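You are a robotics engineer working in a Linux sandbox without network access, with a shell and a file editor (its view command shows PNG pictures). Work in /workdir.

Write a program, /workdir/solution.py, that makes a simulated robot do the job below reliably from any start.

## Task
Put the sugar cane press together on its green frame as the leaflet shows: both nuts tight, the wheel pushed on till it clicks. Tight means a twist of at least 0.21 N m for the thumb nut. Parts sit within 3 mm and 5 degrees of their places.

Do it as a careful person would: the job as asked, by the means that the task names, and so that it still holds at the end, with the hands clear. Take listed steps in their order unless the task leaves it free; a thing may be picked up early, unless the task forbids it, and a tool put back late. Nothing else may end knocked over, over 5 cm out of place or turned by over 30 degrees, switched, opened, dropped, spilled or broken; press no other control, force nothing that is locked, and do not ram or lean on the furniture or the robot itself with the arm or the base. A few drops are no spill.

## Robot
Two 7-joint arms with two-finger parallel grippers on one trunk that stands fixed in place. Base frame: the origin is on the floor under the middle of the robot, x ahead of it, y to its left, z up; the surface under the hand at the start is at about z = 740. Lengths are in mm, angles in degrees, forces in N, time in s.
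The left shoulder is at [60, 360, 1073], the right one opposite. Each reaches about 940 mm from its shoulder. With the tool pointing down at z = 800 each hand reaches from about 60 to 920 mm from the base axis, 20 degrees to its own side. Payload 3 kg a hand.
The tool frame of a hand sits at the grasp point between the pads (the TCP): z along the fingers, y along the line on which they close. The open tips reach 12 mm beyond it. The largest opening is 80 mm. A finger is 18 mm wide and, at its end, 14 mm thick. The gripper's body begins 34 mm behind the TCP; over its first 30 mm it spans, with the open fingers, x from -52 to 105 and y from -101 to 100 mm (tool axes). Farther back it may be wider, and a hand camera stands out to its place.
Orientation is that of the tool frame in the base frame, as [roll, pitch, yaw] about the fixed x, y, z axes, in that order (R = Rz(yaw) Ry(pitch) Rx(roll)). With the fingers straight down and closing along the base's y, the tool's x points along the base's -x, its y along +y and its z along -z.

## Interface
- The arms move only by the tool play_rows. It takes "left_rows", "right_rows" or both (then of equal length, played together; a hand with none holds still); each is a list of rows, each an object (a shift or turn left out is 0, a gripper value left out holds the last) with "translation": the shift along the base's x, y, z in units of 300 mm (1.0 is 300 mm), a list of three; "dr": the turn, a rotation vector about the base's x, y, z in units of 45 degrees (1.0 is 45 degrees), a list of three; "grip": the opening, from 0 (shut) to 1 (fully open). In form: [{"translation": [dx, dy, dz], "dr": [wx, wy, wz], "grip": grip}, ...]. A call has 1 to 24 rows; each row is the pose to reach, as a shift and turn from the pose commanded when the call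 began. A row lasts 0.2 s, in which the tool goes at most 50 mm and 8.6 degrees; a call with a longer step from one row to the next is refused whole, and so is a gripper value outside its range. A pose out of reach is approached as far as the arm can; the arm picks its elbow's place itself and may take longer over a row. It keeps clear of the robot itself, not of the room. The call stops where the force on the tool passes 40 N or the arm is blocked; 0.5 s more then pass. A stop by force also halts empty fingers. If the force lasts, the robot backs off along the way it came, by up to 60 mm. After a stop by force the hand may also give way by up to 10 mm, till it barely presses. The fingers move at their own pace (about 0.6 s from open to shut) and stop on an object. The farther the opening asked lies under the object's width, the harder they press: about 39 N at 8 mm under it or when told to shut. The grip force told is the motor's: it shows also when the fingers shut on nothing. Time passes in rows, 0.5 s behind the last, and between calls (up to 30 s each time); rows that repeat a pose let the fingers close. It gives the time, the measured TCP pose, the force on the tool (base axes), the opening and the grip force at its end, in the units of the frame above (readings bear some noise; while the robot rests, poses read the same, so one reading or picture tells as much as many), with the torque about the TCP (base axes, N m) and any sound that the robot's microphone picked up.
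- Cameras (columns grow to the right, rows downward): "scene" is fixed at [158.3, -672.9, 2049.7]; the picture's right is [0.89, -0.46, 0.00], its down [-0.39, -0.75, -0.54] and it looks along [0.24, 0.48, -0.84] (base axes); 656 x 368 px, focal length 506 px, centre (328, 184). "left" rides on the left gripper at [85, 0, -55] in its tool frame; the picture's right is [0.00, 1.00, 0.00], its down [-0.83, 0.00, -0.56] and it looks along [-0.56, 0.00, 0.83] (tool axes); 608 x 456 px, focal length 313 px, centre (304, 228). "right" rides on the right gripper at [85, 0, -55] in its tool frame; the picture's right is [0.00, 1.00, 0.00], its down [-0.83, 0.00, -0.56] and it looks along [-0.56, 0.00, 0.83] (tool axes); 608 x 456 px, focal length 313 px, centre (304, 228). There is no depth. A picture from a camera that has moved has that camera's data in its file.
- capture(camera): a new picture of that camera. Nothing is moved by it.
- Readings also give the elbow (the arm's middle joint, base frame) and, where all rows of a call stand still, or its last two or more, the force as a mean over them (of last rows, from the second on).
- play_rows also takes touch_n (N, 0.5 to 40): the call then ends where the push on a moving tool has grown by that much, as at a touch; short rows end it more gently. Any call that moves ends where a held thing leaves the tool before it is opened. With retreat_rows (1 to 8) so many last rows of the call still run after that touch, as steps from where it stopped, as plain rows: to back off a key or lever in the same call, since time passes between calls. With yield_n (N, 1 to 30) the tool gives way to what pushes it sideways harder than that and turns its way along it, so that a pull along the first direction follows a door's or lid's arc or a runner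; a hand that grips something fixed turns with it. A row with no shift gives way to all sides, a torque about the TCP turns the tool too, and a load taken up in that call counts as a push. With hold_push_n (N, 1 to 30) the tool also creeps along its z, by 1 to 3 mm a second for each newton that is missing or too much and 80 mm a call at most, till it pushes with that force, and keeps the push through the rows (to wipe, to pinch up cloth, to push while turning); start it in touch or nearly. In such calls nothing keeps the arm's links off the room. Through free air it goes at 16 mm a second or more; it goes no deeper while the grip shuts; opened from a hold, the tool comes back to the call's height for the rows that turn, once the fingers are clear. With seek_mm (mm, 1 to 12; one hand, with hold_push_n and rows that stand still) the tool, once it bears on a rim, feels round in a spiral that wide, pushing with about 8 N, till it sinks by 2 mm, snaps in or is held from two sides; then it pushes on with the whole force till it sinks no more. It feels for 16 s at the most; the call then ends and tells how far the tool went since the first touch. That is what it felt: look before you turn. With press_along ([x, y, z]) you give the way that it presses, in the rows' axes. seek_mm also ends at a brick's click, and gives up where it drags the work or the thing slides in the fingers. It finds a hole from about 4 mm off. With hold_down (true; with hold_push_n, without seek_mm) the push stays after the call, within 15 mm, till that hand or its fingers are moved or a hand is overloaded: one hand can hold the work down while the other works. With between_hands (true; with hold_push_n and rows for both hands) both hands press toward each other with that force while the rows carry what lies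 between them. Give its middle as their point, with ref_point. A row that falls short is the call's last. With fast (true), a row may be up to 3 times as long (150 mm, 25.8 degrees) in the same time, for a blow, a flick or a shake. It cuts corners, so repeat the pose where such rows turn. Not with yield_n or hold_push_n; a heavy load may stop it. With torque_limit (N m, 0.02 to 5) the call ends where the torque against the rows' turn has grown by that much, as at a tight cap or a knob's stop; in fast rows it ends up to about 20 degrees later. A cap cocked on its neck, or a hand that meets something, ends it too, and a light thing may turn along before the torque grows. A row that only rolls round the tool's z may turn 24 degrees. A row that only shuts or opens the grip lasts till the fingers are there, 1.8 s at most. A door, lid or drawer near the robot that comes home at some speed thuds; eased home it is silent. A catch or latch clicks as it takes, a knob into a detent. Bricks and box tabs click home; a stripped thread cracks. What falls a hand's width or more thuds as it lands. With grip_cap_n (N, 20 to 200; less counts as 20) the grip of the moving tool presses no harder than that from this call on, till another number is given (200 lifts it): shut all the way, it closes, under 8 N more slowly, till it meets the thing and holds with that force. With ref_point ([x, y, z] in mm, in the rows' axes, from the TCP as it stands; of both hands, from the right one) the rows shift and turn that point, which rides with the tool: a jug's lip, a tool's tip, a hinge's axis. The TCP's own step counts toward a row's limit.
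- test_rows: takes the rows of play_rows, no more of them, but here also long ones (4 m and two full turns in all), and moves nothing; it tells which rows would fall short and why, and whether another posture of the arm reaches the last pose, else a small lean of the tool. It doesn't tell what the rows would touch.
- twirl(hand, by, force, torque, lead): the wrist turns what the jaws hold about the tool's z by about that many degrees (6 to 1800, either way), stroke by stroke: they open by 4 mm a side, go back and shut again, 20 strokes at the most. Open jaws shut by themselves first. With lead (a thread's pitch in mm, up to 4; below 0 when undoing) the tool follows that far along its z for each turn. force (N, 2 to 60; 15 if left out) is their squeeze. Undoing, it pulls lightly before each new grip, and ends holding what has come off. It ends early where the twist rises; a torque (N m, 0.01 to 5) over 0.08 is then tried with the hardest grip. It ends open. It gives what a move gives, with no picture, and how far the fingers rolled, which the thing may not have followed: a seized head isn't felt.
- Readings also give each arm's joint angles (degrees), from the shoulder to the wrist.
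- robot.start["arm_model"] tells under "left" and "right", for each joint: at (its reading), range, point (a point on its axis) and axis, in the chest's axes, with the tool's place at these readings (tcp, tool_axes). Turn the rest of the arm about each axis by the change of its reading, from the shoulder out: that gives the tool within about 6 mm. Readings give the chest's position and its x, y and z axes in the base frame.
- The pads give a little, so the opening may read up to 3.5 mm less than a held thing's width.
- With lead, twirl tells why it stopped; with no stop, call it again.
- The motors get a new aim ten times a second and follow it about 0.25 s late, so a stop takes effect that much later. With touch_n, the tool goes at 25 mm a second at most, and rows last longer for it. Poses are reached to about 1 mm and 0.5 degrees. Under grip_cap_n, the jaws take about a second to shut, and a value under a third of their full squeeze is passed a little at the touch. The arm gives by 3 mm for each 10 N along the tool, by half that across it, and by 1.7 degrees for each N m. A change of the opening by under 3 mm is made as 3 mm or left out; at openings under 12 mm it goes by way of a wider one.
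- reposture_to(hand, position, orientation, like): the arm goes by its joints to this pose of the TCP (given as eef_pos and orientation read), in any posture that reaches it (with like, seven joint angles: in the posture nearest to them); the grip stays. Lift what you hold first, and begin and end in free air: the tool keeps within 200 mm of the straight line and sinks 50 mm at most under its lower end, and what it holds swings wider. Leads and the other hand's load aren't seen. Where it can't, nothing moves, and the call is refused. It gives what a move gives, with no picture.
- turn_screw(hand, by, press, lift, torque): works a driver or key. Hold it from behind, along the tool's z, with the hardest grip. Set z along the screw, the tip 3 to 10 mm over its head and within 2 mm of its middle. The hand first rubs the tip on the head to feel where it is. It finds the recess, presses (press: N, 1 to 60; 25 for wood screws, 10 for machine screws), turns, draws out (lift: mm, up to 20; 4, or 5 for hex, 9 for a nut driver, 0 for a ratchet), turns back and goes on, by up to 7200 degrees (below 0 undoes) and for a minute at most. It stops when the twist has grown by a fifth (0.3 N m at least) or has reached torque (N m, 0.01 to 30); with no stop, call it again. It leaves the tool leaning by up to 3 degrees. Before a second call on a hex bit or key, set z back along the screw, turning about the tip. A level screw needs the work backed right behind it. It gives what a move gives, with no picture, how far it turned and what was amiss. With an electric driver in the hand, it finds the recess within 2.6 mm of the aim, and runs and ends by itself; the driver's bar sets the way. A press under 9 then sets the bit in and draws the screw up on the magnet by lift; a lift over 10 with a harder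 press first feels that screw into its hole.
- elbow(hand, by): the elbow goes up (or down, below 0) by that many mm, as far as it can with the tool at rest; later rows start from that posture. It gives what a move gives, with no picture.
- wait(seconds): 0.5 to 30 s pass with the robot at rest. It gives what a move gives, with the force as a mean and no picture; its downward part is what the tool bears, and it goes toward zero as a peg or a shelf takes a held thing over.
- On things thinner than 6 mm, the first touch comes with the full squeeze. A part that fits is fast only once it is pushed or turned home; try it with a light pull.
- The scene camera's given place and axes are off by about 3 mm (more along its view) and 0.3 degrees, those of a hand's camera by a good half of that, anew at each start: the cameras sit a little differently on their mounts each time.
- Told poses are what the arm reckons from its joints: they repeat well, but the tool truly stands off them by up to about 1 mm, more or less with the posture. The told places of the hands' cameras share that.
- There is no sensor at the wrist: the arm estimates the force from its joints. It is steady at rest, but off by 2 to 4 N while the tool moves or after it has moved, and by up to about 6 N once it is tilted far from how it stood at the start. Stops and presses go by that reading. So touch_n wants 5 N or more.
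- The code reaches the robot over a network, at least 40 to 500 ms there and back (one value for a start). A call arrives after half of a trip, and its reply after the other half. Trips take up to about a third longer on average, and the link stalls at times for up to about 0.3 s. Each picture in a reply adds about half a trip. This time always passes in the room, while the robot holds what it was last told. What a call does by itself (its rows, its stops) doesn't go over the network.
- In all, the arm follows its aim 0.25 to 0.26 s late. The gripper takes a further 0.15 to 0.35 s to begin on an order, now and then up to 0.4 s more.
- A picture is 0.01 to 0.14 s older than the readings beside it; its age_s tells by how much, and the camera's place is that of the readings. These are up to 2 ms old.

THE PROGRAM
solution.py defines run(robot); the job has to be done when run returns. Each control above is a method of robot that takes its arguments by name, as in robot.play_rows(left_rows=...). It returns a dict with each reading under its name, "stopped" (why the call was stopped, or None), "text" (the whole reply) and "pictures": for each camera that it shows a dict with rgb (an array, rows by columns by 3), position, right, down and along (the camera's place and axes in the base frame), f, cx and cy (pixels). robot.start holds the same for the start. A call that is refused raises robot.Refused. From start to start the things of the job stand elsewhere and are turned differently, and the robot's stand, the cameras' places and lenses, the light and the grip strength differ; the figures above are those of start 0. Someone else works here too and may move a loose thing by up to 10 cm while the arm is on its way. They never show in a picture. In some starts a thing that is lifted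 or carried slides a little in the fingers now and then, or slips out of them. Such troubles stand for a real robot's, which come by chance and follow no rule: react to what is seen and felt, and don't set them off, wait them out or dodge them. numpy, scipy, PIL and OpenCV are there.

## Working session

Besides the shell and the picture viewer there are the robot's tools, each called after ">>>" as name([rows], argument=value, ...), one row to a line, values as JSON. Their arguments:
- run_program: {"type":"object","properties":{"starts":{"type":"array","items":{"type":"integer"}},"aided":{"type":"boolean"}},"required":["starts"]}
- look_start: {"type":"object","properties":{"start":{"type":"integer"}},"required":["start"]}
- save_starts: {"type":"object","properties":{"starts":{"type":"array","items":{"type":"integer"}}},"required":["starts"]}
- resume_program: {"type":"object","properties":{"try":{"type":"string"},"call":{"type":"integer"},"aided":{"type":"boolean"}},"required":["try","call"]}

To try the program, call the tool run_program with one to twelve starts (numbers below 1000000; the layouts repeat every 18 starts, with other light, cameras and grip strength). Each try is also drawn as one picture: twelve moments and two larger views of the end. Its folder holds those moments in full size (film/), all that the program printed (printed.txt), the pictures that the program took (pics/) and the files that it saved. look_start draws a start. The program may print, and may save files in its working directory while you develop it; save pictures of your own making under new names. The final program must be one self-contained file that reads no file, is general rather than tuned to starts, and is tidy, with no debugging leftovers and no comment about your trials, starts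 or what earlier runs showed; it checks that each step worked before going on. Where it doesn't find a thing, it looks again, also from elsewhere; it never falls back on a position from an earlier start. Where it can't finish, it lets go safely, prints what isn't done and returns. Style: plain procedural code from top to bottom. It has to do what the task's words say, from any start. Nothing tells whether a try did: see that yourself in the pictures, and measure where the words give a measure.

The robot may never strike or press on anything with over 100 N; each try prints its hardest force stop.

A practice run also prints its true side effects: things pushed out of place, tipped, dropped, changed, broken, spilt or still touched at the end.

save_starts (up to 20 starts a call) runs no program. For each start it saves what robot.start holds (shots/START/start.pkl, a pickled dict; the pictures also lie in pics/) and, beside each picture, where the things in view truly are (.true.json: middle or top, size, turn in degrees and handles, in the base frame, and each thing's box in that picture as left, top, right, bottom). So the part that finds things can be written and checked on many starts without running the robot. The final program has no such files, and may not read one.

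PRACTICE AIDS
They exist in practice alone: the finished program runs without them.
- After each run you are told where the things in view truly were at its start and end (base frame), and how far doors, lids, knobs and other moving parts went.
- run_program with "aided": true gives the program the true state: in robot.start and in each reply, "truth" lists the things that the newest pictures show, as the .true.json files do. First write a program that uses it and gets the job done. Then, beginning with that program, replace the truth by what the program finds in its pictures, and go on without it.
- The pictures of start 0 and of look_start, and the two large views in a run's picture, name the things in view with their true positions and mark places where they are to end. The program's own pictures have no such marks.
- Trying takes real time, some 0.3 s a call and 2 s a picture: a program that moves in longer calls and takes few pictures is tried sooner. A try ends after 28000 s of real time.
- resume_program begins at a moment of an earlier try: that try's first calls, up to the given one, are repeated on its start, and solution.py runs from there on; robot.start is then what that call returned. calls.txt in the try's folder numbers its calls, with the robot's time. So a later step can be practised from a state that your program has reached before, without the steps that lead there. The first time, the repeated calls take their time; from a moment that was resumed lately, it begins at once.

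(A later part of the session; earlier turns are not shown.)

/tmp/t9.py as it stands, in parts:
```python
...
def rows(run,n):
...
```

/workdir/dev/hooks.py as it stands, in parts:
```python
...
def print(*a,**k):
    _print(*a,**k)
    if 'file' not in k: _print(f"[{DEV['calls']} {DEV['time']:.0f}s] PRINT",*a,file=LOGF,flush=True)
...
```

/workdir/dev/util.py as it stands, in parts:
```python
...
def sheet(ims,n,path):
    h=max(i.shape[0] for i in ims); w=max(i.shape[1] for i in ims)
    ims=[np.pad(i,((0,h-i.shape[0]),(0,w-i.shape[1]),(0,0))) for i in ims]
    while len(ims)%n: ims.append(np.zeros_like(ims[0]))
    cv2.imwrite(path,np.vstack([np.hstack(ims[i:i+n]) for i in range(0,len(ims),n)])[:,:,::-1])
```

>>> run_program(starts=[150,151,152,153,154,155])

```text
start 150: the program ran to its end; ended at 1165 s after 414 calls; force stops 0; side effects: none; picture: runs/035_start150/film.png
truly, at the start (base frame, mm): juice pan middle [338.0, 119.0, 755.0], turned 42.0 degrees; strainer middle [336.0, 380.0, 758.0], turned -73.0 degrees; plain roller middle [467.0, 261.0, 776.0], turned -90.0 degrees; drive roller middle [545.0, 248.0, 776.0], turned -90.0 degrees; bronze bearing middle [440.0, -225.0, 764.0], turned -9.0 degrees; nylon bearing middle [630.0, -231.0, 755.0], turned 121.0 degrees; bronze bearing middle [625.0, -68.0, 764.0], turned -94.0 degrees; nylon bearing middle [294.0, -116.0, 755.0], turned -122.0 degrees; finger guard middle [696.0, -501.0, 772.0], turned 110.0 degrees; top plate middle [322.0, -383.0, 754.0], turned -92.0 degrees; thumb nut middle [375.0, -81.0, 748.0], turned 94.0 degrees; thumb nut middle [571.0, -204.0, 748.0], turned 132.0 degrees; hand wheel middle [452.0, -367.0, 772.0], turned -81.0 degrees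; guard stand middle [674.0, -397.0, 754.0], turned -67.0 degrees; roller rest middle [506.0, 245.0, 759.0], turned -90.0 degrees; leaflet middle [795.0, -77.0, 873.0], turned -82.0 degrees
truly, at the end (base frame, mm): juice pan middle [480.0, -60.0, 767.0], turned 91.0 degrees; strainer middle [479.0, -60.0, 774.0], turned -90.0 degrees; plain roller middle [515.0, -43.0, 825.0], turned 180.0 degrees; drive roller middle [515.0, -56.0, 877.0], turned -180.0 degrees; bronze bearing middle [515.0, 3.0, 851.0], turned -90.0 degrees; nylon bearing middle [515.0, 3.0, 890.0], turned 90.0 degrees; bronze bearing middle [515.0, -123.0, 851.0], turned -90.0 degrees; nylon bearing middle [515.0, -123.0, 890.0], turned 90.0 degrees; finger guard middle [461.0, -60.0, 852.0], turned -90.0 degrees; top plate middle [515.0, -60.0, 919.0], turned -90.0 degrees; thumb nut middle [489.0, 3.0, 921.0], turned -6.0 degrees; thumb nut middle [541.0, -123.0, 921.0], turned 82.0 degrees; hand wheel middle [516.0, -176.0, 874.0], turned 1.0 degrees
All parts of the press are in their places.

start 151: the program ran to its end; ended at 1297 s after 510 calls; force stops 0; side effects: none; picture: runs/035_start151/film.png
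truly, at the start (base frame, mm): juice pan middle [419.0, 188.0, 755.0], turned -118.0 degrees; strainer middle [439.0, 430.0, 758.0], turned -2.0 degrees; plain roller middle [586.0, 297.0, 776.0], turned -98.0 degrees; drive roller middle [661.0, 273.0, 776.0], turned -98.0 degrees; bronze bearing middle [583.0, 146.0, 764.0], turned -96.0 degrees; nylon bearing middle [602.0, -155.0, 755.0], turned 93.0 degrees; bronze bearing middle [420.0, -80.0, 764.0], turned -118.0 degrees; nylon bearing middle [353.0, 73.0, 755.0], turned 134.0 degrees; finger guard middle [749.0, -152.0, 753.0], turned 120.0 degrees; top plate middle [359.0, -369.0, 754.0], turned -88.0 degrees; thumb nut middle [475.0, -178.0, 748.0], turned 94.0 degrees; thumb nut middle [339.0, -54.0, 748.0], turned 68.0 degrees; hand wheel middle [540.0, -324.0, 772.0], turned -80.0 degrees; roller rest middle [622.0, 275.0, 759.0], turned -98.0 degrees; leaflet middle [846.0, 124.0, 873.0], turned -87.0 degrees; guard stand middle [682.0, -216.0, 754.0], turned -87.0 degrees
truly, at the end (base frame, mm): juice pan middle [529.0, -10.0, 767.0], turned 90.0 degrees; strainer middle [529.0, -10.0, 774.0], turned -90.0 degrees; plain roller middle [565.0, 6.0, 825.0], turned -90.0 degrees; drive roller middle [566.0, -6.0, 877.0], turned 180.0 degrees; bronze bearing middle [565.0, -73.0, 851.0], turned -90.0 degrees; nylon bearing middle [565.0, -73.0, 890.0], turned 90.0 degrees; finger guard middle [511.0, -9.0, 852.0], turned -90.0 degrees; top plate middle [565.0, -10.0, 919.0], turned -91.0 degrees; thumb nut middle [591.0, -73.0, 921.0], turned 149.0 degrees; thumb nut middle [539.0, 53.0, 921.0], turned 88.0 degrees; hand wheel middle [565.0, -126.0, 874.0], turned 0.0 degrees
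Setback: the pan is not where it was.
All parts of the press are in their places.

start 152: the program ran to its end; ended at 1214 s after 482 calls; force stops 0; side effects: none; picture: runs/035_start152/film.png
truly, at the start (base frame, mm): juice pan middle [498.0, 270.0, 755.0], turned 1.0 degrees; strainer middle [562.0, 455.0, 758.0], turned -96.0 degrees; plain roller middle [635.0, 291.0, 776.0], turned -87.0 degrees; drive roller middle [714.0, 283.0, 776.0], turned -87.0 degrees; bronze bearing middle [441.0, -54.0, 764.0], turned -86.0 degrees; nylon bearing middle [517.0, -186.0, 755.0], turned 111.0 degrees; bronze bearing middle [667.0, -151.0, 764.0], turned -160.0 degrees; nylon bearing middle [438.0, -132.0, 755.0], turned -25.0 degrees; finger guard middle [792.0, -261.0, 796.0], turned -173.0 degrees; top plate middle [432.0, -378.0, 754.0], turned -81.0 degrees; thumb nut middle [435.0, 72.0, 748.0], turned -60.0 degrees; thumb nut middle [433.0, -194.0, 748.0], turned -18.0 degrees; hand wheel middle [581.0, -384.0, 772.0], turned 89.0 degrees; guard stand middle [713.0, -316.0, 754.0], turned -84.0 degrees
truly, at the end (base frame, mm): juice pan middle [579.0, -9.0, 767.0], turned -90.0 degrees; strainer middle [579.0, -9.0, 774.0], turned -90.0 degrees; plain roller middle [615.0, 6.0, 825.0], turned -180.0 degrees; drive roller middle [615.0, -7.0, 877.0], turned 179.0 degrees; bronze bearing middle [615.0, -73.0, 851.0], turned -90.0 degrees; nylon bearing middle [614.0, -74.0, 890.0], turned -90.0 degrees; finger guard middle [560.0, -9.0, 852.0], turned -90.0 degrees; top plate middle [616.0, -9.0, 919.0], turned -90.0 degrees; thumb nut middle [589.0, 53.0, 921.0], turned -81.0 degrees; thumb nut middle [641.0, -73.0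, 921.0], turned -85.0 degrees; hand wheel middle [614.0, -127.0, 874.0], turned 0.0 degrees
Setback: the bronze bearing is out of the fingers.
Setback: the drive roller did not go in.
Setback: the nut is out of the fingers.
Setback: the wheel is not where it was.
All parts of the press are in their places.

start 153: the program ran to its end; ended at 1473 s after 520 calls; force stops 0; side effects: none; picture: runs/035_start153/film.png
truly, at the start (base frame, mm): juice pan middle [419.0, 323.0, 755.0], turned 101.0 degrees; strainer middle [465.0, 551.0, 758.0], turned -9.0 degrees; plain roller middle [567.0, 353.0, 776.0], turned -83.0 degrees; drive roller middle [646.0, 350.0, 776.0], turned -83.0 degrees; bronze bearing middle [530.0, -93.0, 764.0], turned 6.0 degrees; nylon bearing middle [619.0, -93.0, 755.0], turned -150.0 degrees; bronze bearing middle [357.0, -278.0, 764.0], turned -74.0 degrees; nylon bearing middle [349.0, 176.0, 755.0], turned -163.0 degrees; finger guard middle [759.0, -192.0, 760.0], turned 94.0 degrees; top plate middle [401.0, -138.0, 754.0], turned -111.0 degrees; thumb nut middle [394.0, 60.0, 748.0], turned -91.0 degrees; thumb nut middle [718.0, 14.0, 748.0], turned -4.0 degrees; hand wheel middle [495.0, -335.0, 772.0], turned -5.0 degrees; guard stand middle [650.0, -240.0, 754.0], turned -90.0 degrees; roller rest middle [608.0, 342.0, 759.0], turned -83.0 degrees
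truly, at the end (base frame, mm): juice pan middle [530.0, 91.0, 767.0], turned 90.0 degrees; strainer middle [530.0, 91.0, 774.0], turned -90.0 degrees; plain roller middle [565.0, 106.0, 825.0], turned -180.0 degrees; drive roller middle [564.0, 94.0, 877.0], turned 180.0 degrees; bronze bearing middle [565.0, 153.0, 851.0], turned -90.0 degrees; nylon bearing middle [565.0, 153.0, 890.0], turned -90.0 degrees; bronze bearing middle [565.0, 27.0, 851.0], turned -90.0 degrees; nylon bearing middle [565.0, 27.0, 890.0], turned 90.0 degrees; finger guard middle [511.0, 89.0, 852.0], turned 90.0 degrees; top plate middle [566.0, 91.0, 919.0], turned -90.0 degrees; thumb nut middle [591.0, 27.0, 921.0], turned -113.0 degrees; thumb nut middle [539.0, 153.0, 921.0], turned -34.0 degrees; hand wheel middle [564.0, -26.0, 874.0], turned 179.0 degrees
Setback: the strainer is out of the fingers.
Setback: the bronze bearing is out of the fingers.
Setback: the bronze bearing could not be fitted from where it lay.
All parts of the press are in their places.

start 154: the program ran to its end; ended at 1126 s after 463 calls; force stops 0; side effects: none; picture: runs/035_start154/film.png
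truly, at the start (base frame, mm): juice pan middle [422.0, 228.0, 755.0], turned -170.0 degrees; strainer middle [444.0, 444.0, 758.0], turned 22.0 degrees; plain roller middle [582.0, 360.0, 776.0], turned -89.0 degrees; drive roller middle [661.0, 348.0, 776.0], turned -89.0 degrees; bronze bearing middle [351.0, -70.0, 764.0], turned 157.0 degrees; nylon bearing middle [393.0, -127.0, 755.0], turned 15.0 degrees; bronze bearing middle [347.0, 70.0, 764.0], turned -23.0 degrees; nylon bearing middle [548.0, -113.0, 755.0], turned 0.0 degrees; finger guard middle [626.0, -101.0, 753.0], turned -72.0 degrees; top plate middle [356.0, -346.0, 754.0], turned -86.0 degrees; thumb nut middle [373.0, -214.0, 748.0], turned 55.0 degrees; thumb nut middle [672.0, 118.0, 748.0], turned -106.0 degrees; hand wheel middle [507.0, -290.0, 772.0], turned -90.0 degrees; roller rest middle [622.0, 344.0, 759.0], turned -89.0 degrees; guard stand middle [650.0, -290.0, 754.0], turned -90.0 degrees
truly, at the end (base frame, mm): juice pan middle [529.0, 40.0, 767.0], turned 90.0 degrees; strainer middle [531.0, 40.0, 774.0], turned -90.0 degrees; plain roller middle [565.0, 56.0, 825.0], turned -180.0 degrees; drive roller middle [566.0, 44.0, 877.0], turned -180.0 degrees; bronze bearing middle [565.0, -23.0, 851.0], turned 90.0 degrees; bronze bearing middle [565.0, 104.0, 851.0], turned 90.0 degrees; nylon bearing middle [565.0, -22.0, 890.0], turned -90.0 degrees; finger guard middle [511.0, 41.0, 852.0], turned -90.0 degrees; top plate middle [566.0, 39.0, 919.0], turned -90.0 degrees; thumb nut middle [591.0, -23.0, 921.0], turned 64.0 degrees; thumb nut middle [539.0, 103.0, 921.0], turned -127.0 degrees; hand wheel middle [566.0, -76.0, 874.0], turned 0.0 degrees
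All parts of the press are in their places.

start 155: the program ran to its end; ended at 1524 s after 567 calls; force stops 0; side effects: none; picture: runs/035_start155/film.png
truly, at the start (base frame, mm): juice pan middle [390.0, 97.0, 755.0], turned 47.0 degrees; strainer middle [408.0, 293.0, 758.0], turned -74.0 degrees; plain roller middle [557.0, 265.0, 776.0], turned -75.0 degrees; drive roller middle [636.0, 272.0, 776.0], turned -75.0 degrees; bronze bearing middle [428.0, -220.0, 764.0], turned 76.0 degrees; nylon bearing middle [347.0, -107.0, 755.0], turned 105.0 degrees; bronze bearing middle [348.0, -321.0, 764.0], turned -81.0 degrees; nylon bearing middle [515.0, -189.0, 755.0], turned 160.0 degrees; finger guard middle [793.0, -475.0, 753.0], turned 51.0 degrees; top plate middle [363.0, -445.0, 754.0], turned -98.0 degrees; thumb nut middle [622.0, -256.0, 748.0], turned -46.0 degrees; thumb nut middle [560.0, 93.0, 748.0], turned 131.0 degrees; hand wheel middle [518.0, -397.0, 772.0], turned -60.0 degrees
truly, at the end (base frame, mm): juice pan middle [529.0, -60.0, 767.0], turned 90.0 degrees; strainer middle [529.0, -60.0, 774.0], turned -90.0 degrees; plain roller middle [565.0, -44.0, 825.0], turned 180.0 degrees; drive roller middle [566.0, -56.0, 877.0], turned 1.0 degrees; bronze bearing middle [565.0, -124.0, 851.0], turned -90.0 degrees; nylon bearing middle [565.0, -124.0, 890.0], turned 90.0 degrees; finger guard middle [510.0, -61.0, 852.0], turned -90.0 degrees; top plate middle [565.0, -61.0, 919.0], turned -90.0 degrees; thumb nut middle [591.0, -123.0, 921.0], turned -86.0 degrees; thumb nut middle [539.0, 3.0, 921.0], turned 168.0 degrees; hand wheel middle [566.0, -176.0, 874.0], turned 1.0 degrees
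Setback: the nut is not where it was.
Setback: the nut is out of the fingers.
Setback: the nut could not be fitted from where it lay.
Setback: the nut could not be fitted from where it lay.
Setback: the nut is out of the fingers.
Setback: the nut could not be fitted from where it lay.
Setback: the nut is out of the fingers.
All parts of the press are in their places.
```

```bash
cd /workdir && cmp solution.py /tmp/final_v2.py && echo "solution.py is final v2" && ls runs | tail -8 && ls runs/035_start155 && grep -ciE "snap|click" runs/035_start15*/calls.txt; head -5 runs/035_start155/calls.txt; tail -25 runs/035_start155/calls.txt | cut -c1-200
```

```text
solution.py is final v2
034_start147
034_start149
035_start150
035_start151
035_start152
035_start153
035_start154
035_start155
calls.txt
film
film.png
pics
printed.txt
solution.py
runs/035_start150/calls.txt:0
runs/035_start151/calls.txt:0
runs/035_start152/calls.txt:0
runs/035_start153/calls.txt:0
runs/035_start154/calls.txt:0
runs/035_start155/calls.txt:0
1 3.1 s reposture_to
2 6.0 s reposture_to
3 6.2 s capture
4 9.0 s reposture_to
5 9.3 s capture
543 1471.7 s play_rows
544 1471.9 s capture
545 1476.0 s reposture_to
546 1477.3 s reposture_to
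547 1478.7 s reposture_to
548 1480.0 s reposture_to
549 1481.5 s reposture_to
550 1482.9 s reposture_to
551 1484.3 s reposture_to
552 1485.6 s reposture_to
553 1485.8 s capture
554 1489.8 s play_rows
555 1490.0 s capture
556 1495.9 s play_rows
557 1496.1 s capture
558 1500.4 s play_rows
559 1500.7 s capture
560 1506.9 s play_rows
561 1510.7 s play_rows
562 1514.4 s play_rows
563 1516.6 s play_rows
564 1517.9 s play_rows
565 1518.1 s capture
566 1520.3 s play_rows
567 1523.6 s reposture_to
```

View /workdir/runs/035_start155/film.png

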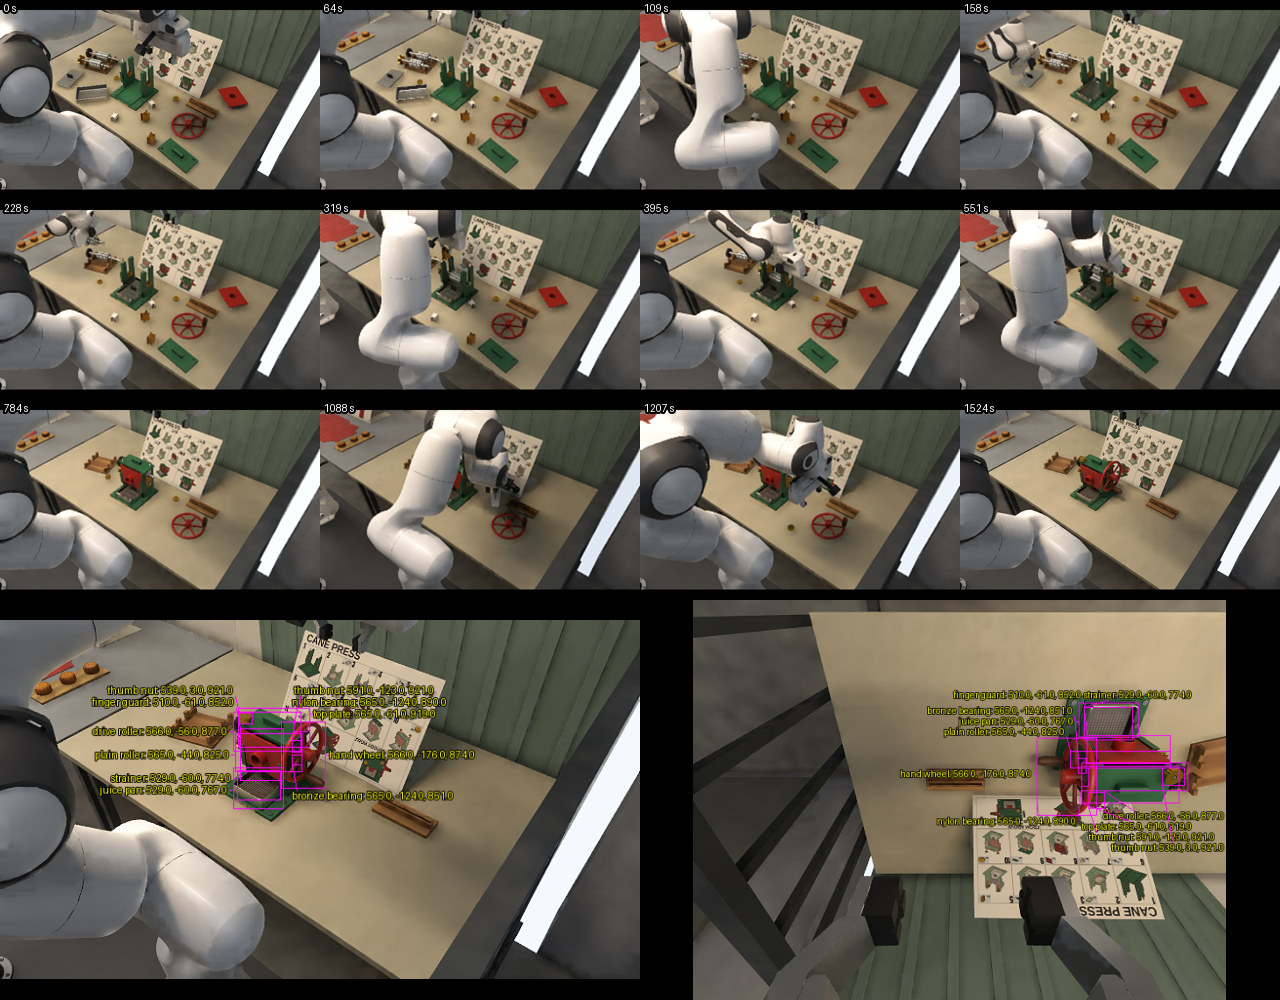

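>>> run_program(starts=[156,157,158,159,160,161])

```text
start 156: the program ran to its end; ended at 1291 s after 496 calls; force stops 0; side effects: none; picture: runs/036_start156/film.png
truly, at the start (base frame, mm): juice pan middle [534.0, 251.0, 755.0], turned 104.0 degrees; strainer middle [502.0, 400.0, 758.0], turned -109.0 degrees; plain roller middle [686.0, 314.0, 776.0], turned -81.0 degrees; drive roller middle [765.0, 313.0, 776.0], turned -81.0 degrees; bronze bearing middle [789.0, 40.0, 764.0], turned -53.0 degrees; nylon bearing middle [630.0, 107.0, 755.0], turned 31.0 degrees; bronze bearing middle [768.0, -59.0, 764.0], turned 117.0 degrees; nylon bearing middle [577.0, -155.0, 755.0], turned -63.0 degrees; finger guard middle [896.0, -347.0, 755.0], turned -19.0 degrees; top plate middle [459.0, -369.0, 754.0], turned -97.0 degrees; thumb nut middle [687.0, 156.0, 748.0], turned 3.0 degrees; thumb nut middle [768.0, -205.0, 748.0], turned -124.0 degrees; hand wheel middle [679.0, -334.0, 772.0], turned -79.0 degrees; guard stand middle [824.0, -331.0, 754.0], turned -87.0 degrees
truly, at the end (base frame, mm): juice pan middle [629.0, -10.0, 767.0], turned 90.0 degrees; strainer middle [630.0, -10.0, 774.0], turned -90.0 degrees; plain roller middle [665.0, 6.0, 825.0], turned -180.0 degrees; drive roller middle [666.0, -5.0, 877.0], turned 1.0 degrees; bronze bearing middle [665.0, 54.0, 851.0], turned 90.0 degrees; nylon bearing middle [665.0, 53.0, 890.0], turned 90.0 degrees; bronze bearing middle [665.0, -73.0, 851.0], turned 90.0 degrees; nylon bearing middle [665.0, -73.0, 890.0], turned -90.0 degrees; finger guard middle [611.0, -11.0, 852.0], turned 90.0 degrees; top plate middle [665.0, -10.0, 919.0], turned -90.0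 degrees; thumb nut middle [639.0, 53.0, 921.0], turned 105.0 degrees; thumb nut middle [691.0, -73.0, 921.0], turned -96.0 degrees; hand wheel middle [666.0, -125.0, 874.0], turned 1.0 degrees
All parts of the press are in their places.

start 157: the program ran to its end; ended at 1336 s after 508 calls; force stops 0; side effects: none; picture: runs/036_start157/film.png
truly, at the start (base frame, mm): juice pan middle [438.0, 248.0, 755.0], turned -92.0 degrees; strainer middle [435.0, 450.0, 758.0], turned -133.0 degrees; plain roller middle [565.0, 301.0, 776.0], turned -88.0 degrees; drive roller middle [643.0, 291.0, 776.0], turned -88.0 degrees; bronze bearing middle [340.0, 64.0, 764.0], turned -158.0 degrees; nylon bearing middle [427.0, 149.0, 755.0], turned 128.0 degrees; bronze bearing middle [595.0, -78.0, 764.0], turned 43.0 degrees; nylon bearing middle [506.0, -190.0, 755.0], turned -47.0 degrees; finger guard middle [759.0, -272.0, 755.0], turned -13.0 degrees; top plate middle [309.0, -328.0, 754.0], turned 90.0 degrees; thumb nut middle [552.0, 171.0, 748.0], turned 100.0 degrees; thumb nut middle [633.0, -17.0, 748.0], turned 10.0 degrees; hand wheel middle [501.0, -336.0, 772.0], turned -41.0 degrees; roller rest middle [604.0, 286.0, 759.0], turned -88.0 degrees; leaflet middle [810.0, 108.0, 873.0], turned -95.0 degrees; guard stand middle [708.0, -305.0, 754.0], turned -56.0 degrees
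truly, at the end (base frame, mm): juice pan middle [479.0, 40.0, 767.0], turned -90.0 degrees; strainer middle [479.0, 41.0, 774.0], turned 90.0 degrees; plain roller middle [515.0, 57.0, 825.0], turned 180.0 degrees; drive roller middle [516.0, 44.0, 877.0], turned 180.0 degrees; bronze bearing middle [515.0, 104.0, 851.0], turned -90.0 degrees; nylon bearing middle [515.0, 104.0, 890.0], turned -90.0 degrees; bronze bearing middle [515.0, -23.0, 851.0], turned 89.0 degrees; nylon bearing middle [515.0, -23.0, 890.0], turned -90.0 degrees; finger guard middle [460.0, 39.0, 852.0], turned 90.0 degrees; top plate middle [515.0, 40.0, 919.0], turned 90.0 degrees; thumb nut middle [541.0, -23.0, 921.0], turned 112.0 degrees; thumb nut middle [489.0, 103.0, 921.0], turned 2.0 degrees; hand wheel middle [516.0, -76.0, 874.0], turned 0.0 degrees
All parts of the press are in their places.

start 158: the program ran to its end; ended at 1164 s after 463 calls; force stops 0; side effects: none; picture: runs/036_start158/film.png
truly, at the start (base frame, mm): juice pan middle [332.0, 286.0, 755.0], turned 29.0 degrees; strainer middle [364.0, 468.0, 758.0], turned 3.0 degrees; plain roller middle [491.0, 409.0, 776.0], turned -90.0 degrees; drive roller middle [569.0, 396.0, 776.0], turned -90.0 degrees; bronze bearing middle [651.0, -220.0, 764.0], turned -99.0 degrees; nylon bearing middle [261.0, 118.0, 755.0], turned -100.0 degrees; bronze bearing middle [610.0, 90.0, 764.0], turned 69.0 degrees; nylon bearing middle [373.0, -55.0, 755.0], turned -95.0 degrees; finger guard middle [543.0, -231.0, 801.0], turned -86.0 degrees; top plate middle [255.0, -249.0, 754.0], turned -93.0 degrees; thumb nut middle [241.0, 31.0, 748.0], turned -66.0 degrees; thumb nut middle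 [601.0, 159.0, 748.0], turned -89.0 degrees; hand wheel middle [420.0, -209.0, 772.0], turned -66.0 degrees; guard stand middle [557.0, -231.0, 754.0], turned -86.0 degrees; leaflet middle [778.0, 146.0, 873.0], turned -85.0 degrees; roller rest middle [530.0, 393.0, 759.0], turned -90.0 degrees
truly, at the end (base frame, mm): juice pan middle [429.0, 91.0, 767.0], turned 90.0 degrees; strainer middle [430.0, 90.0, 774.0], turned -90.0 degrees; plain roller middle [465.0, 107.0, 825.0], turned -180.0 degrees; drive roller middle [466.0, 94.0, 877.0], turned -180.0 degrees; bronze bearing middle [465.0, 27.0, 851.0], turned -89.0 degrees; nylon bearing middle [465.0, 27.0, 890.0], turned 90.0 degrees; bronze bearing middle [465.0, 154.0, 851.0], turned -90.0 degrees; nylon bearing middle [465.0, 153.0, 890.0], turned 90.0 degrees; finger guard middle [411.0, 89.0, 852.0], turned -90.0 degrees; top plate middle [466.0, 90.0, 919.0], turned -90.0 degrees; thumb nut middle [439.0, 153.0, 921.0], turned -99.0 degrees; thumb nut middle [491.0, 27.0, 921.0], turned -167.0 degrees; hand wheel middle [468.0, -26.0, 875.0], turned 0.0 degrees
Setback: the nylon bearing is not where it was.
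All parts of the press are in their places.

start 159: the program ran to its end; ended at 1138 s after 456 calls; force stops 0; side effects: none; picture: runs/036_start159/film.png
truly, at the start (base frame, mm): juice pan middle [372.0, 213.0, 755.0], turned -79.0 degrees; strainer middle [367.0, 472.0, 758.0], turned -80.0 degrees; plain roller middle [521.0, 329.0, 776.0], turned -105.0 degrees; drive roller middle [592.0, 295.0, 776.0], turned -105.0 degrees; bronze bearing middle [294.0, -83.0, 764.0], turned -91.0 degrees; nylon bearing middle [652.0, -170.0, 755.0], turned 170.0 degrees; bronze bearing middle [806.0, -297.0, 764.0], turned 107.0 degrees; nylon bearing middle [388.0, -150.0, 755.0], turned -135.0 degrees; finger guard middle [521.0, -155.0, 753.0], turned -95.0 degrees; top plate middle [311.0, -397.0, 754.0], turned -86.0 degrees; thumb nut middle [300.0, 28.0, 748.0], turned 118.0 degrees; thumb nut middle [406.0, 108.0, 748.0], turned -123.0 degrees; hand wheel middle [467.0, -345.0, 772.0], turned -97.0 degrees; roller rest middle [554.0, 303.0, 759.0], turned -105.0 degrees; leaflet middle [820.0, 78.0, 873.0], turned -86.0 degrees; guard stand middle [600.0, -340.0, 754.0], turned -90.0 degrees
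truly, at the end (base frame, mm): juice pan middle [480.0, -10.0, 767.0], turned -90.0 degrees; strainer middle [480.0, -10.0, 774.0], turned -90.0 degrees; plain roller middle [515.0, 7.0, 825.0], turned 180.0 degrees; drive roller middle [516.0, -6.0, 877.0], turned -180.0 degrees; bronze bearing middle [515.0, -73.0, 851.0], turned -89.0 degrees; nylon bearing middle [515.0, 53.0, 890.0], turned -90.0 degrees; bronze bearing middle [515.0, 53.0, 851.0], turned 90.0 degrees; nylon bearing middle [515.0, -73.0, 890.0], turned -90.0 degrees; finger guard middle [461.0, -11.0, 852.0], turned -91.0 degrees; top plate middle [514.0, -10.0, 919.0], turned -90.0 degrees; thumb nut middle [541.0, -73.0, 921.0], turned 159.0 degrees; thumb nut middle [489.0, 53.0, 921.0], turned -178.0 degrees; hand wheel middle [516.0, -126.0, 874.0], turned 1.0 degrees
Setback: the pan is not where it was.
All parts of the press are in their places.

start 160: the program ran to its end; ended at 1309 s after 480 calls; force stops 0; side effects: none; picture: runs/036_start160/film.png
truly, at the start (base frame, mm): juice pan middle [483.0, 193.0, 755.0], turned -105.0 degrees; strainer middle [514.0, 357.0, 758.0], turned -84.0 degrees; plain roller middle [693.0, 262.0, 776.0], turned -82.0 degrees; drive roller middle [772.0, 260.0, 776.0], turned -82.0 degrees; bronze bearing middle [455.0, 75.0, 764.0], turned 73.0 degrees; nylon bearing middle [602.0, 162.0, 755.0], turned -153.0 degrees; bronze bearing middle [823.0, -255.0, 764.0], turned 171.0 degrees; nylon bearing middle [742.0, -228.0, 755.0], turned 115.0 degrees; finger guard middle [646.0, -140.0, 797.0], turned 111.0 degrees; top plate middle [460.0, -368.0, 754.0], turned -95.0 degrees; thumb nut middle [479.0,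 -79.0, 748.0], turned -30.0 degrees; thumb nut middle [675.0, 120.0, 748.0], turned -132.0 degrees; hand wheel middle [606.0, -324.0, 772.0], turned -89.0 degrees; guard stand middle [750.0, -340.0, 754.0], turned -90.0 degrees; roller rest middle [734.0, 252.0, 759.0], turned -82.0 degrees
truly, at the end (base frame, mm): juice pan middle [629.0, -10.0, 767.0], turned -90.0 degrees; strainer middle [629.0, -9.0, 774.0], turned -90.0 degrees; plain roller middle [665.0, 6.0, 825.0], turned 180.0 degrees; drive roller middle [666.0, -6.0, 877.0], turned 2.0 degrees; bronze bearing middle [665.0, -74.0, 851.0], turned 90.0 degrees; nylon bearing middle [666.0, 53.0, 890.0], turned -90.0 degrees; bronze bearing middle [665.0, 53.0, 851.0], turned 90.0 degrees; nylon bearing middle [665.0, -73.0, 890.0], turned 90.0 degrees; finger guard middle [611.0, -11.0, 852.0], turned 90.0 degrees; top plate middle [665.0, -10.0, 919.0], turned -90.0 degrees; thumb nut middle [691.0, -73.0, 921.0], turned -1.0 degrees; thumb nut middle [639.0, 53.0, 921.0], turned -5.0 degrees; hand wheel middle [666.0, -126.0, 874.0], turned 3.0 degrees
All parts of the press are in their places.

start 161: the program ran to its end; ended at 1221 s after 496 calls; force stops 0; side effects: none; picture: runs/036_start161/film.png
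truly, at the start (base frame, mm): juice pan middle [303.0, 284.0, 755.0], turned -54.0 degrees; strainer middle [340.0, 472.0, 758.0], turned 138.0 degrees; plain roller middle [494.0, 380.0, 776.0], turned -92.0 degrees; drive roller middle [571.0, 364.0, 776.0], turned -92.0 degrees; bronze bearing middle [540.0, 212.0, 764.0], turned 37.0 degrees; nylon bearing middle [449.0, -78.0, 755.0], turned -130.0 degrees; bronze bearing middle [594.0, 90.0, 764.0], turned 38.0 degrees; nylon bearing middle [300.0, 35.0, 755.0], turned -8.0 degrees; finger guard middle [543.0, -28.0, 753.0], turned -177.0 degrees; top plate middle [273.0, -300.0, 754.0], turned -89.0 degrees; thumb nut middle [291.0, 88.0, 748.0], turned 11.0 degrees; thumb nut middle [347.0, -36.0, 748.0], turned 140.0 degrees; hand wheel middle [418.0, -247.0, 772.0], turned -60.0 degrees; guard stand middle [550.0, -240.0, 754.0], turned -90.0 degrees; roller rest middle [532.0, 362.0, 759.0], turned -92.0 degrees; leaflet middle [761.0, 43.0, 873.0], turned -89.0 degrees
truly, at the end (base frame, mm): juice pan middle [430.0, 91.0, 767.0], turned -90.0 degrees; strainer middle [429.0, 92.0, 774.0], turned 90.0 degrees; plain roller middle [465.0, 107.0, 825.0], turned 180.0 degrees; drive roller middle [466.0, 94.0, 877.0], turned -180.0 degrees; bronze bearing middle [465.0, 154.0, 851.0], turned 90.0 degrees; nylon bearing middle [465.0, 27.0, 890.0], turned -90.0 degrees; bronze bearing middle [465.0, 27.0, 851.0], turned -90.0 degrees; nylon bearing middle [465.0, 153.0, 890.0], turned 90.0 degrees; finger guard middle [411.0, 89.0, 852.0], turned 90.0 degrees; top plate middle [465.0, 90.0, 919.0], turned -89.0 degrees; thumb nut middle [491.0, 27.0, 921.0], turned -24.0 degrees; thumb nut middle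 [439.0, 153.0, 921.0], turned 132.0 degrees; hand wheel middle [468.0, -26.0, 875.0], turned 0.0 degrees
All parts of the press are in their places.
```

```bash
cd /workdir && cmp solution.py /tmp/final_v2.py && echo same; cat dev/cs.py; ls runs/036_start158/film runs/036_start158/pics | head -30; ls runs/036_start158/pics | tail -6; grep -n "def wheel_shape" -A12 src/20_models.py
```

```text
same
# contact sheet of a run's own pictures: python dev/cs.py RUN cols scale call...
import sys,glob,os,cv2,numpy as np
sys.path.insert(0,'/workdir/dev')
from util import sheet
R=glob.glob(f'/workdir/runs/{sys.argv[1]}*')[0]+'/'; n=int(sys.argv[2]); sc=float(sys.argv[3])
caps=[int(l.split()[0]) for l in open(R+'calls.txt') if 'capture' in l]
fs=sorted([f for f in glob.glob(R+'pics/*.png') if not os.path.basename(f).startswith('000')],key=lambda f:int(os.path.basename(f).split('_')[0]))
ims=[]
for k in sys.argv[4:]:
    im=cv2.imread(fs[caps.index(int(k))])[::-1,::-1,::-1]; im=(255*(im/255.)**.7).astype(np.uint8)
    im=cv2.resize(im,None,fx=sc,fy=sc,interpolation=cv2.INTER_CUBIC).copy(); cv2.putText(im,k,(5,18),0,.6,(255,255,0),2); ims.append(im)
sheet(ims,n,'/tmp/a.png')
runs/036_start158/film:
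00_0s.png
01_52s.png
02_98s.png
03_129s.png
04_170s.png
05_240s.png
06_301s.png
07_428s.png
08_536s.png
09_664s.png
10_1051s.png
11_1164s.png

runs/036_start158/pics:
000_left.json
000_left.png
000_right.json
000_right.png
000_scene.json
000_scene.png
003_right.json
003_right.png
006_right.json
006_right.png
008_right.json
008_right.png
012_left.json
012_left.png
014_left.json
500_right.json
500_right.png
503_right.json
503_right.png
510_right.json
510_right.png
73:def wheel_shape():
74-    pieces = [lathe([(15.1, 0), (15.1, 30), (11.1, 34)]), lathe([(7, 11), (11, 35), (11, 52), (8, 64)], at=(70, 0, 0))]
75-    pieces += [apply(turn(z=60 * k), lathe([(3.8, 13), (3.8, 66)], 0, (0, 0, 5.8), 12)) for k in range(6)]
76-    rim = [apply(turn(z=20 * k), lathe([(5, -13), (5, 13)], 1, (69.5, 0, 5.8), 8)) for k in range(18)]
77-    round_it = np.radians(np.arange(0, 391, 30))
78-    return shape(pieces, 4, [rings(np.c_[70 + 5.7 * np.cos(round_it), 5.8 + 5.7 * np.sin(round_it)], count=72)], rim)
79-
80-
81-def rest_shape():
82-    horns = [box((x + t * 10.3, x + t * 26), (s * 58, s * 68), (6, 38)) for x in (39, -39) for s in BOTH for t in BOTH]
83-    return shape([box((-66, 66), (-75, 75), (0, 6)), *horns], 4)
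84-
85-
```

View /workdir/runs/036_start158/film.png

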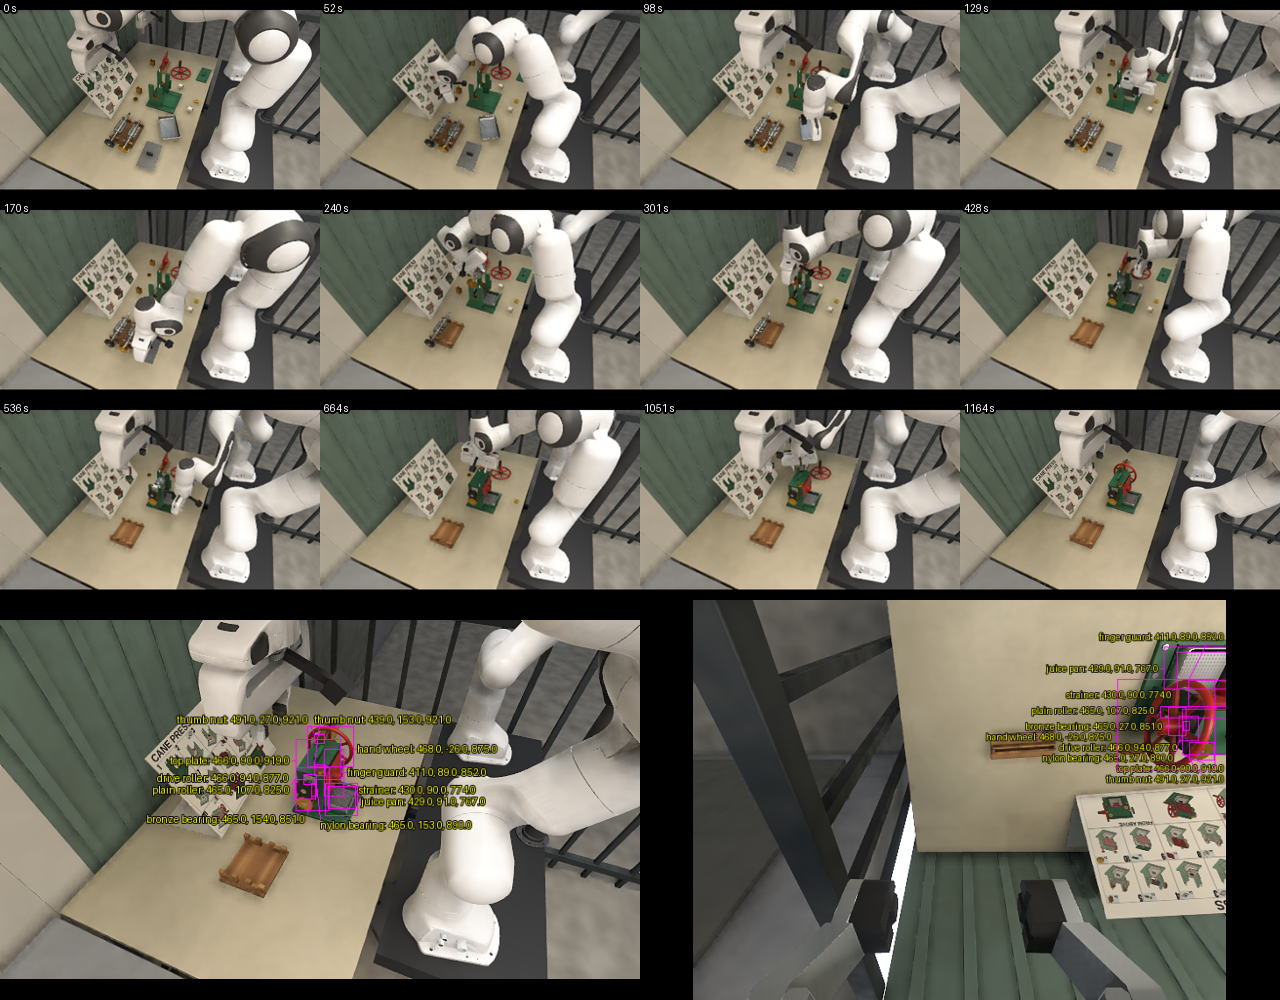

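```bash
cd /workdir && python - <<'EOF'
import glob,json,cv2,numpy as np,sys
sys.path.insert(0,'dev')
from util import sheet
def load(f,label):
    im=cv2.imread(f)[::-1,::-1,::-1]; im=(255*(im/255.)**.7).astype(np.uint8).copy(); cv2.putText(im,label,(5,20),0,.7,(255,255,0),2); return im
ims=[]
for s in (157,158,161):
    fs=sorted(glob.glob(f'runs/036_start{s}/pics/*.png')); ims.append(load(fs[-1],f'{s} last'))
sheet(ims,3,'/tmp/a.png')
print(json.load(open(fs[-1].replace('.png','.json'))))
EOF
```

```text
{'position': [412.6, -131.1, 876.2], 'right': [-0.0014, -0.0002, 1.0], 'down': [0.9438, -0.3305, 0.0013], 'along': [0.3305, 0.9438, 0.0007], 'f': 313.2, 'cx': 304.0, 'cy': 228.0, 'age_s': 0.029}
```

View /tmp/a.png

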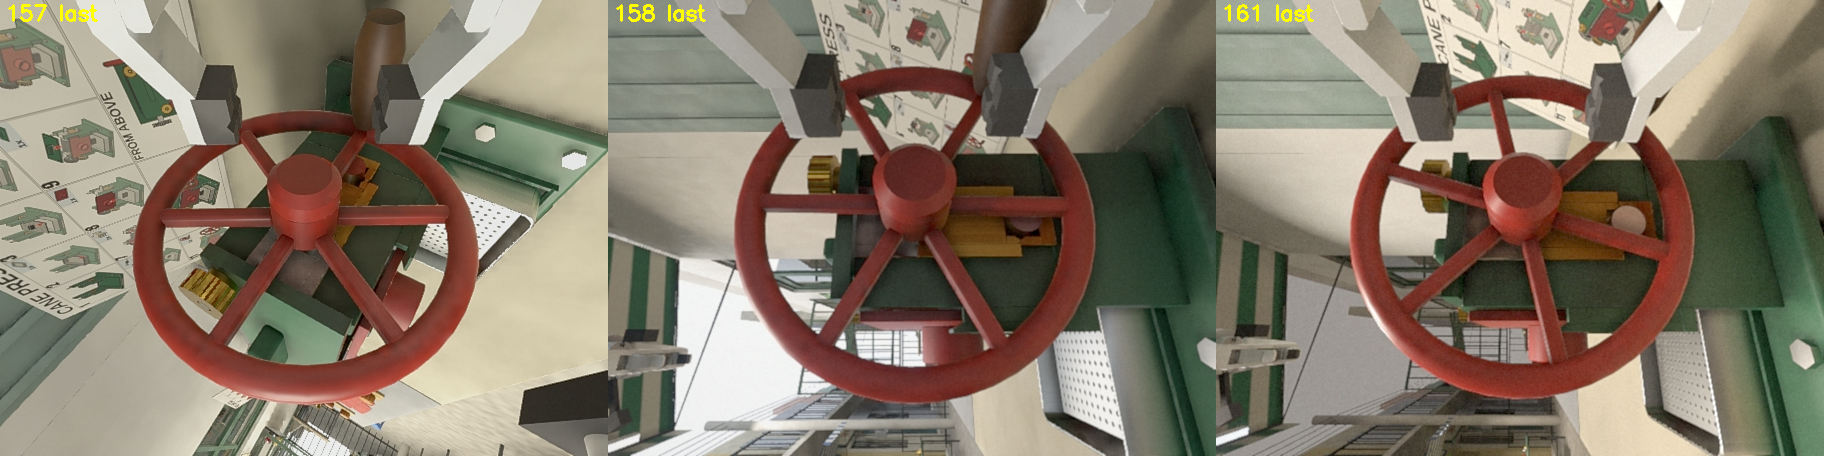

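```bash
cd /workdir && cat > dev/v_seated.py <<'EOF'
# python dev/v_seated.py RUN:x:y ... -> the pictures taken right after the gear-side bronze and nylon bearings were let go of
import glob,json,cv2,numpy as np,sys
sys.path.insert(0,'/workdir/dev')
from util import sheet
ims=[]
for arg in sys.argv[1:]:
    run,x,y=arg.split(':'); rows=[]
    for f in sorted(glob.glob(f'/workdir/runs/{run}/pics/*.json'))[3:]:
        d=json.load(open(f)); along,down,right=(np.array(d[k]) for k in ('along','down','right'))
        ax=-.56*along-.83*down; az=.83*along-.56*down
        tcp=np.array(d['position'])-85*ax+55*az
        rows.append((f,tcp+50*az-(float(x),float(y)+63,741)))
    for height in (122,155):
        hits=[f for f,p in rows if np.linalg.norm(p[:2])<12 and abs(p[2]-height)<13]
        pick=[f for f in hits]
        print(run,height,[h.split('/')[-1] for h in hits])
        f=hits[-1]; im=cv2.imread(f.replace('.json','.png'))[::-1,::-1,::-1]; im=(255*(im/255.)**.7).astype(np.uint8)
        im=cv2.resize(im,None,fx=.75,fy=.75,interpolation=cv2.INTER_AREA).copy(); cv2.putText(im,run[-3:]+' '+f.split('/')[-1][:3],(5,18),0,.6,(255,255,0),2); ims.append(im)
sheet(ims,4,'/tmp/a.png')
EOF
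python dev/v_seated.py 035_start151:565:-10 035_start152:615:-10 035_start154:565:40 035_start155:565:-60
```

```text
035_start151 122 ['221_left.json']
035_start151 155 ['216_left.json', '311_right.json']
035_start152 122 ['168_left.json']
035_start152 155 ['162_left.json', '292_right.json']
035_start154 122 ['186_left.json']
035_start154 155 ['180_left.json', '274_left.json']
035_start155 122 ['179_right.json']
035_start155 155 ['174_right.json', '270_left.json']
```

View /tmp/a.png

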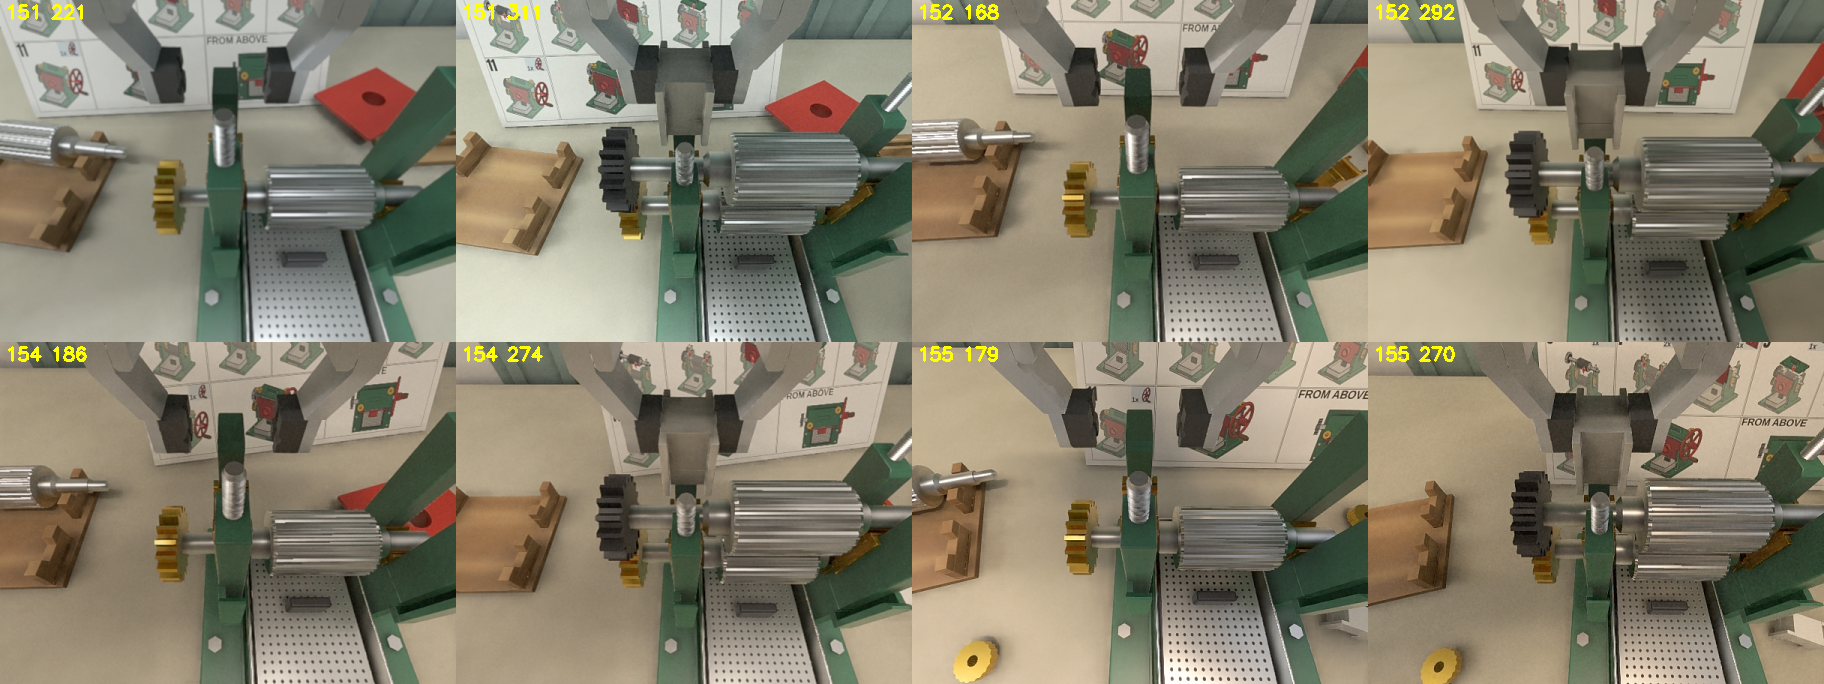

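```bash
cd /workdir && python - <<'EOF'
import glob,cv2,numpy as np,sys
sys.path.insert(0,'dev')
from util import sheet
ims=[]
for s,k in ((151,311),(152,292),(154,274),(155,270)):
    f=[f for f in sorted(glob.glob(f'runs/035_start{s}/pics/*.png')) if int(f.split('/')[-1][:3])>k][0]
    im=cv2.imread(f)[::-1,::-1,::-1]; im=(255*(im/255.)**.7).astype(np.uint8)[40:340,150:500]
    im=cv2.resize(im,None,fx=1.25,fy=1.25,interpolation=cv2.INTER_CUBIC).copy(); cv2.putText(im,f'{s} '+f.split('/')[-1][:3],(5,18),0,.6,(255,255,0),2); ims.append(im)
sheet(ims,4,'/tmp/a.png')
EOF
```

```text
(no output)
```

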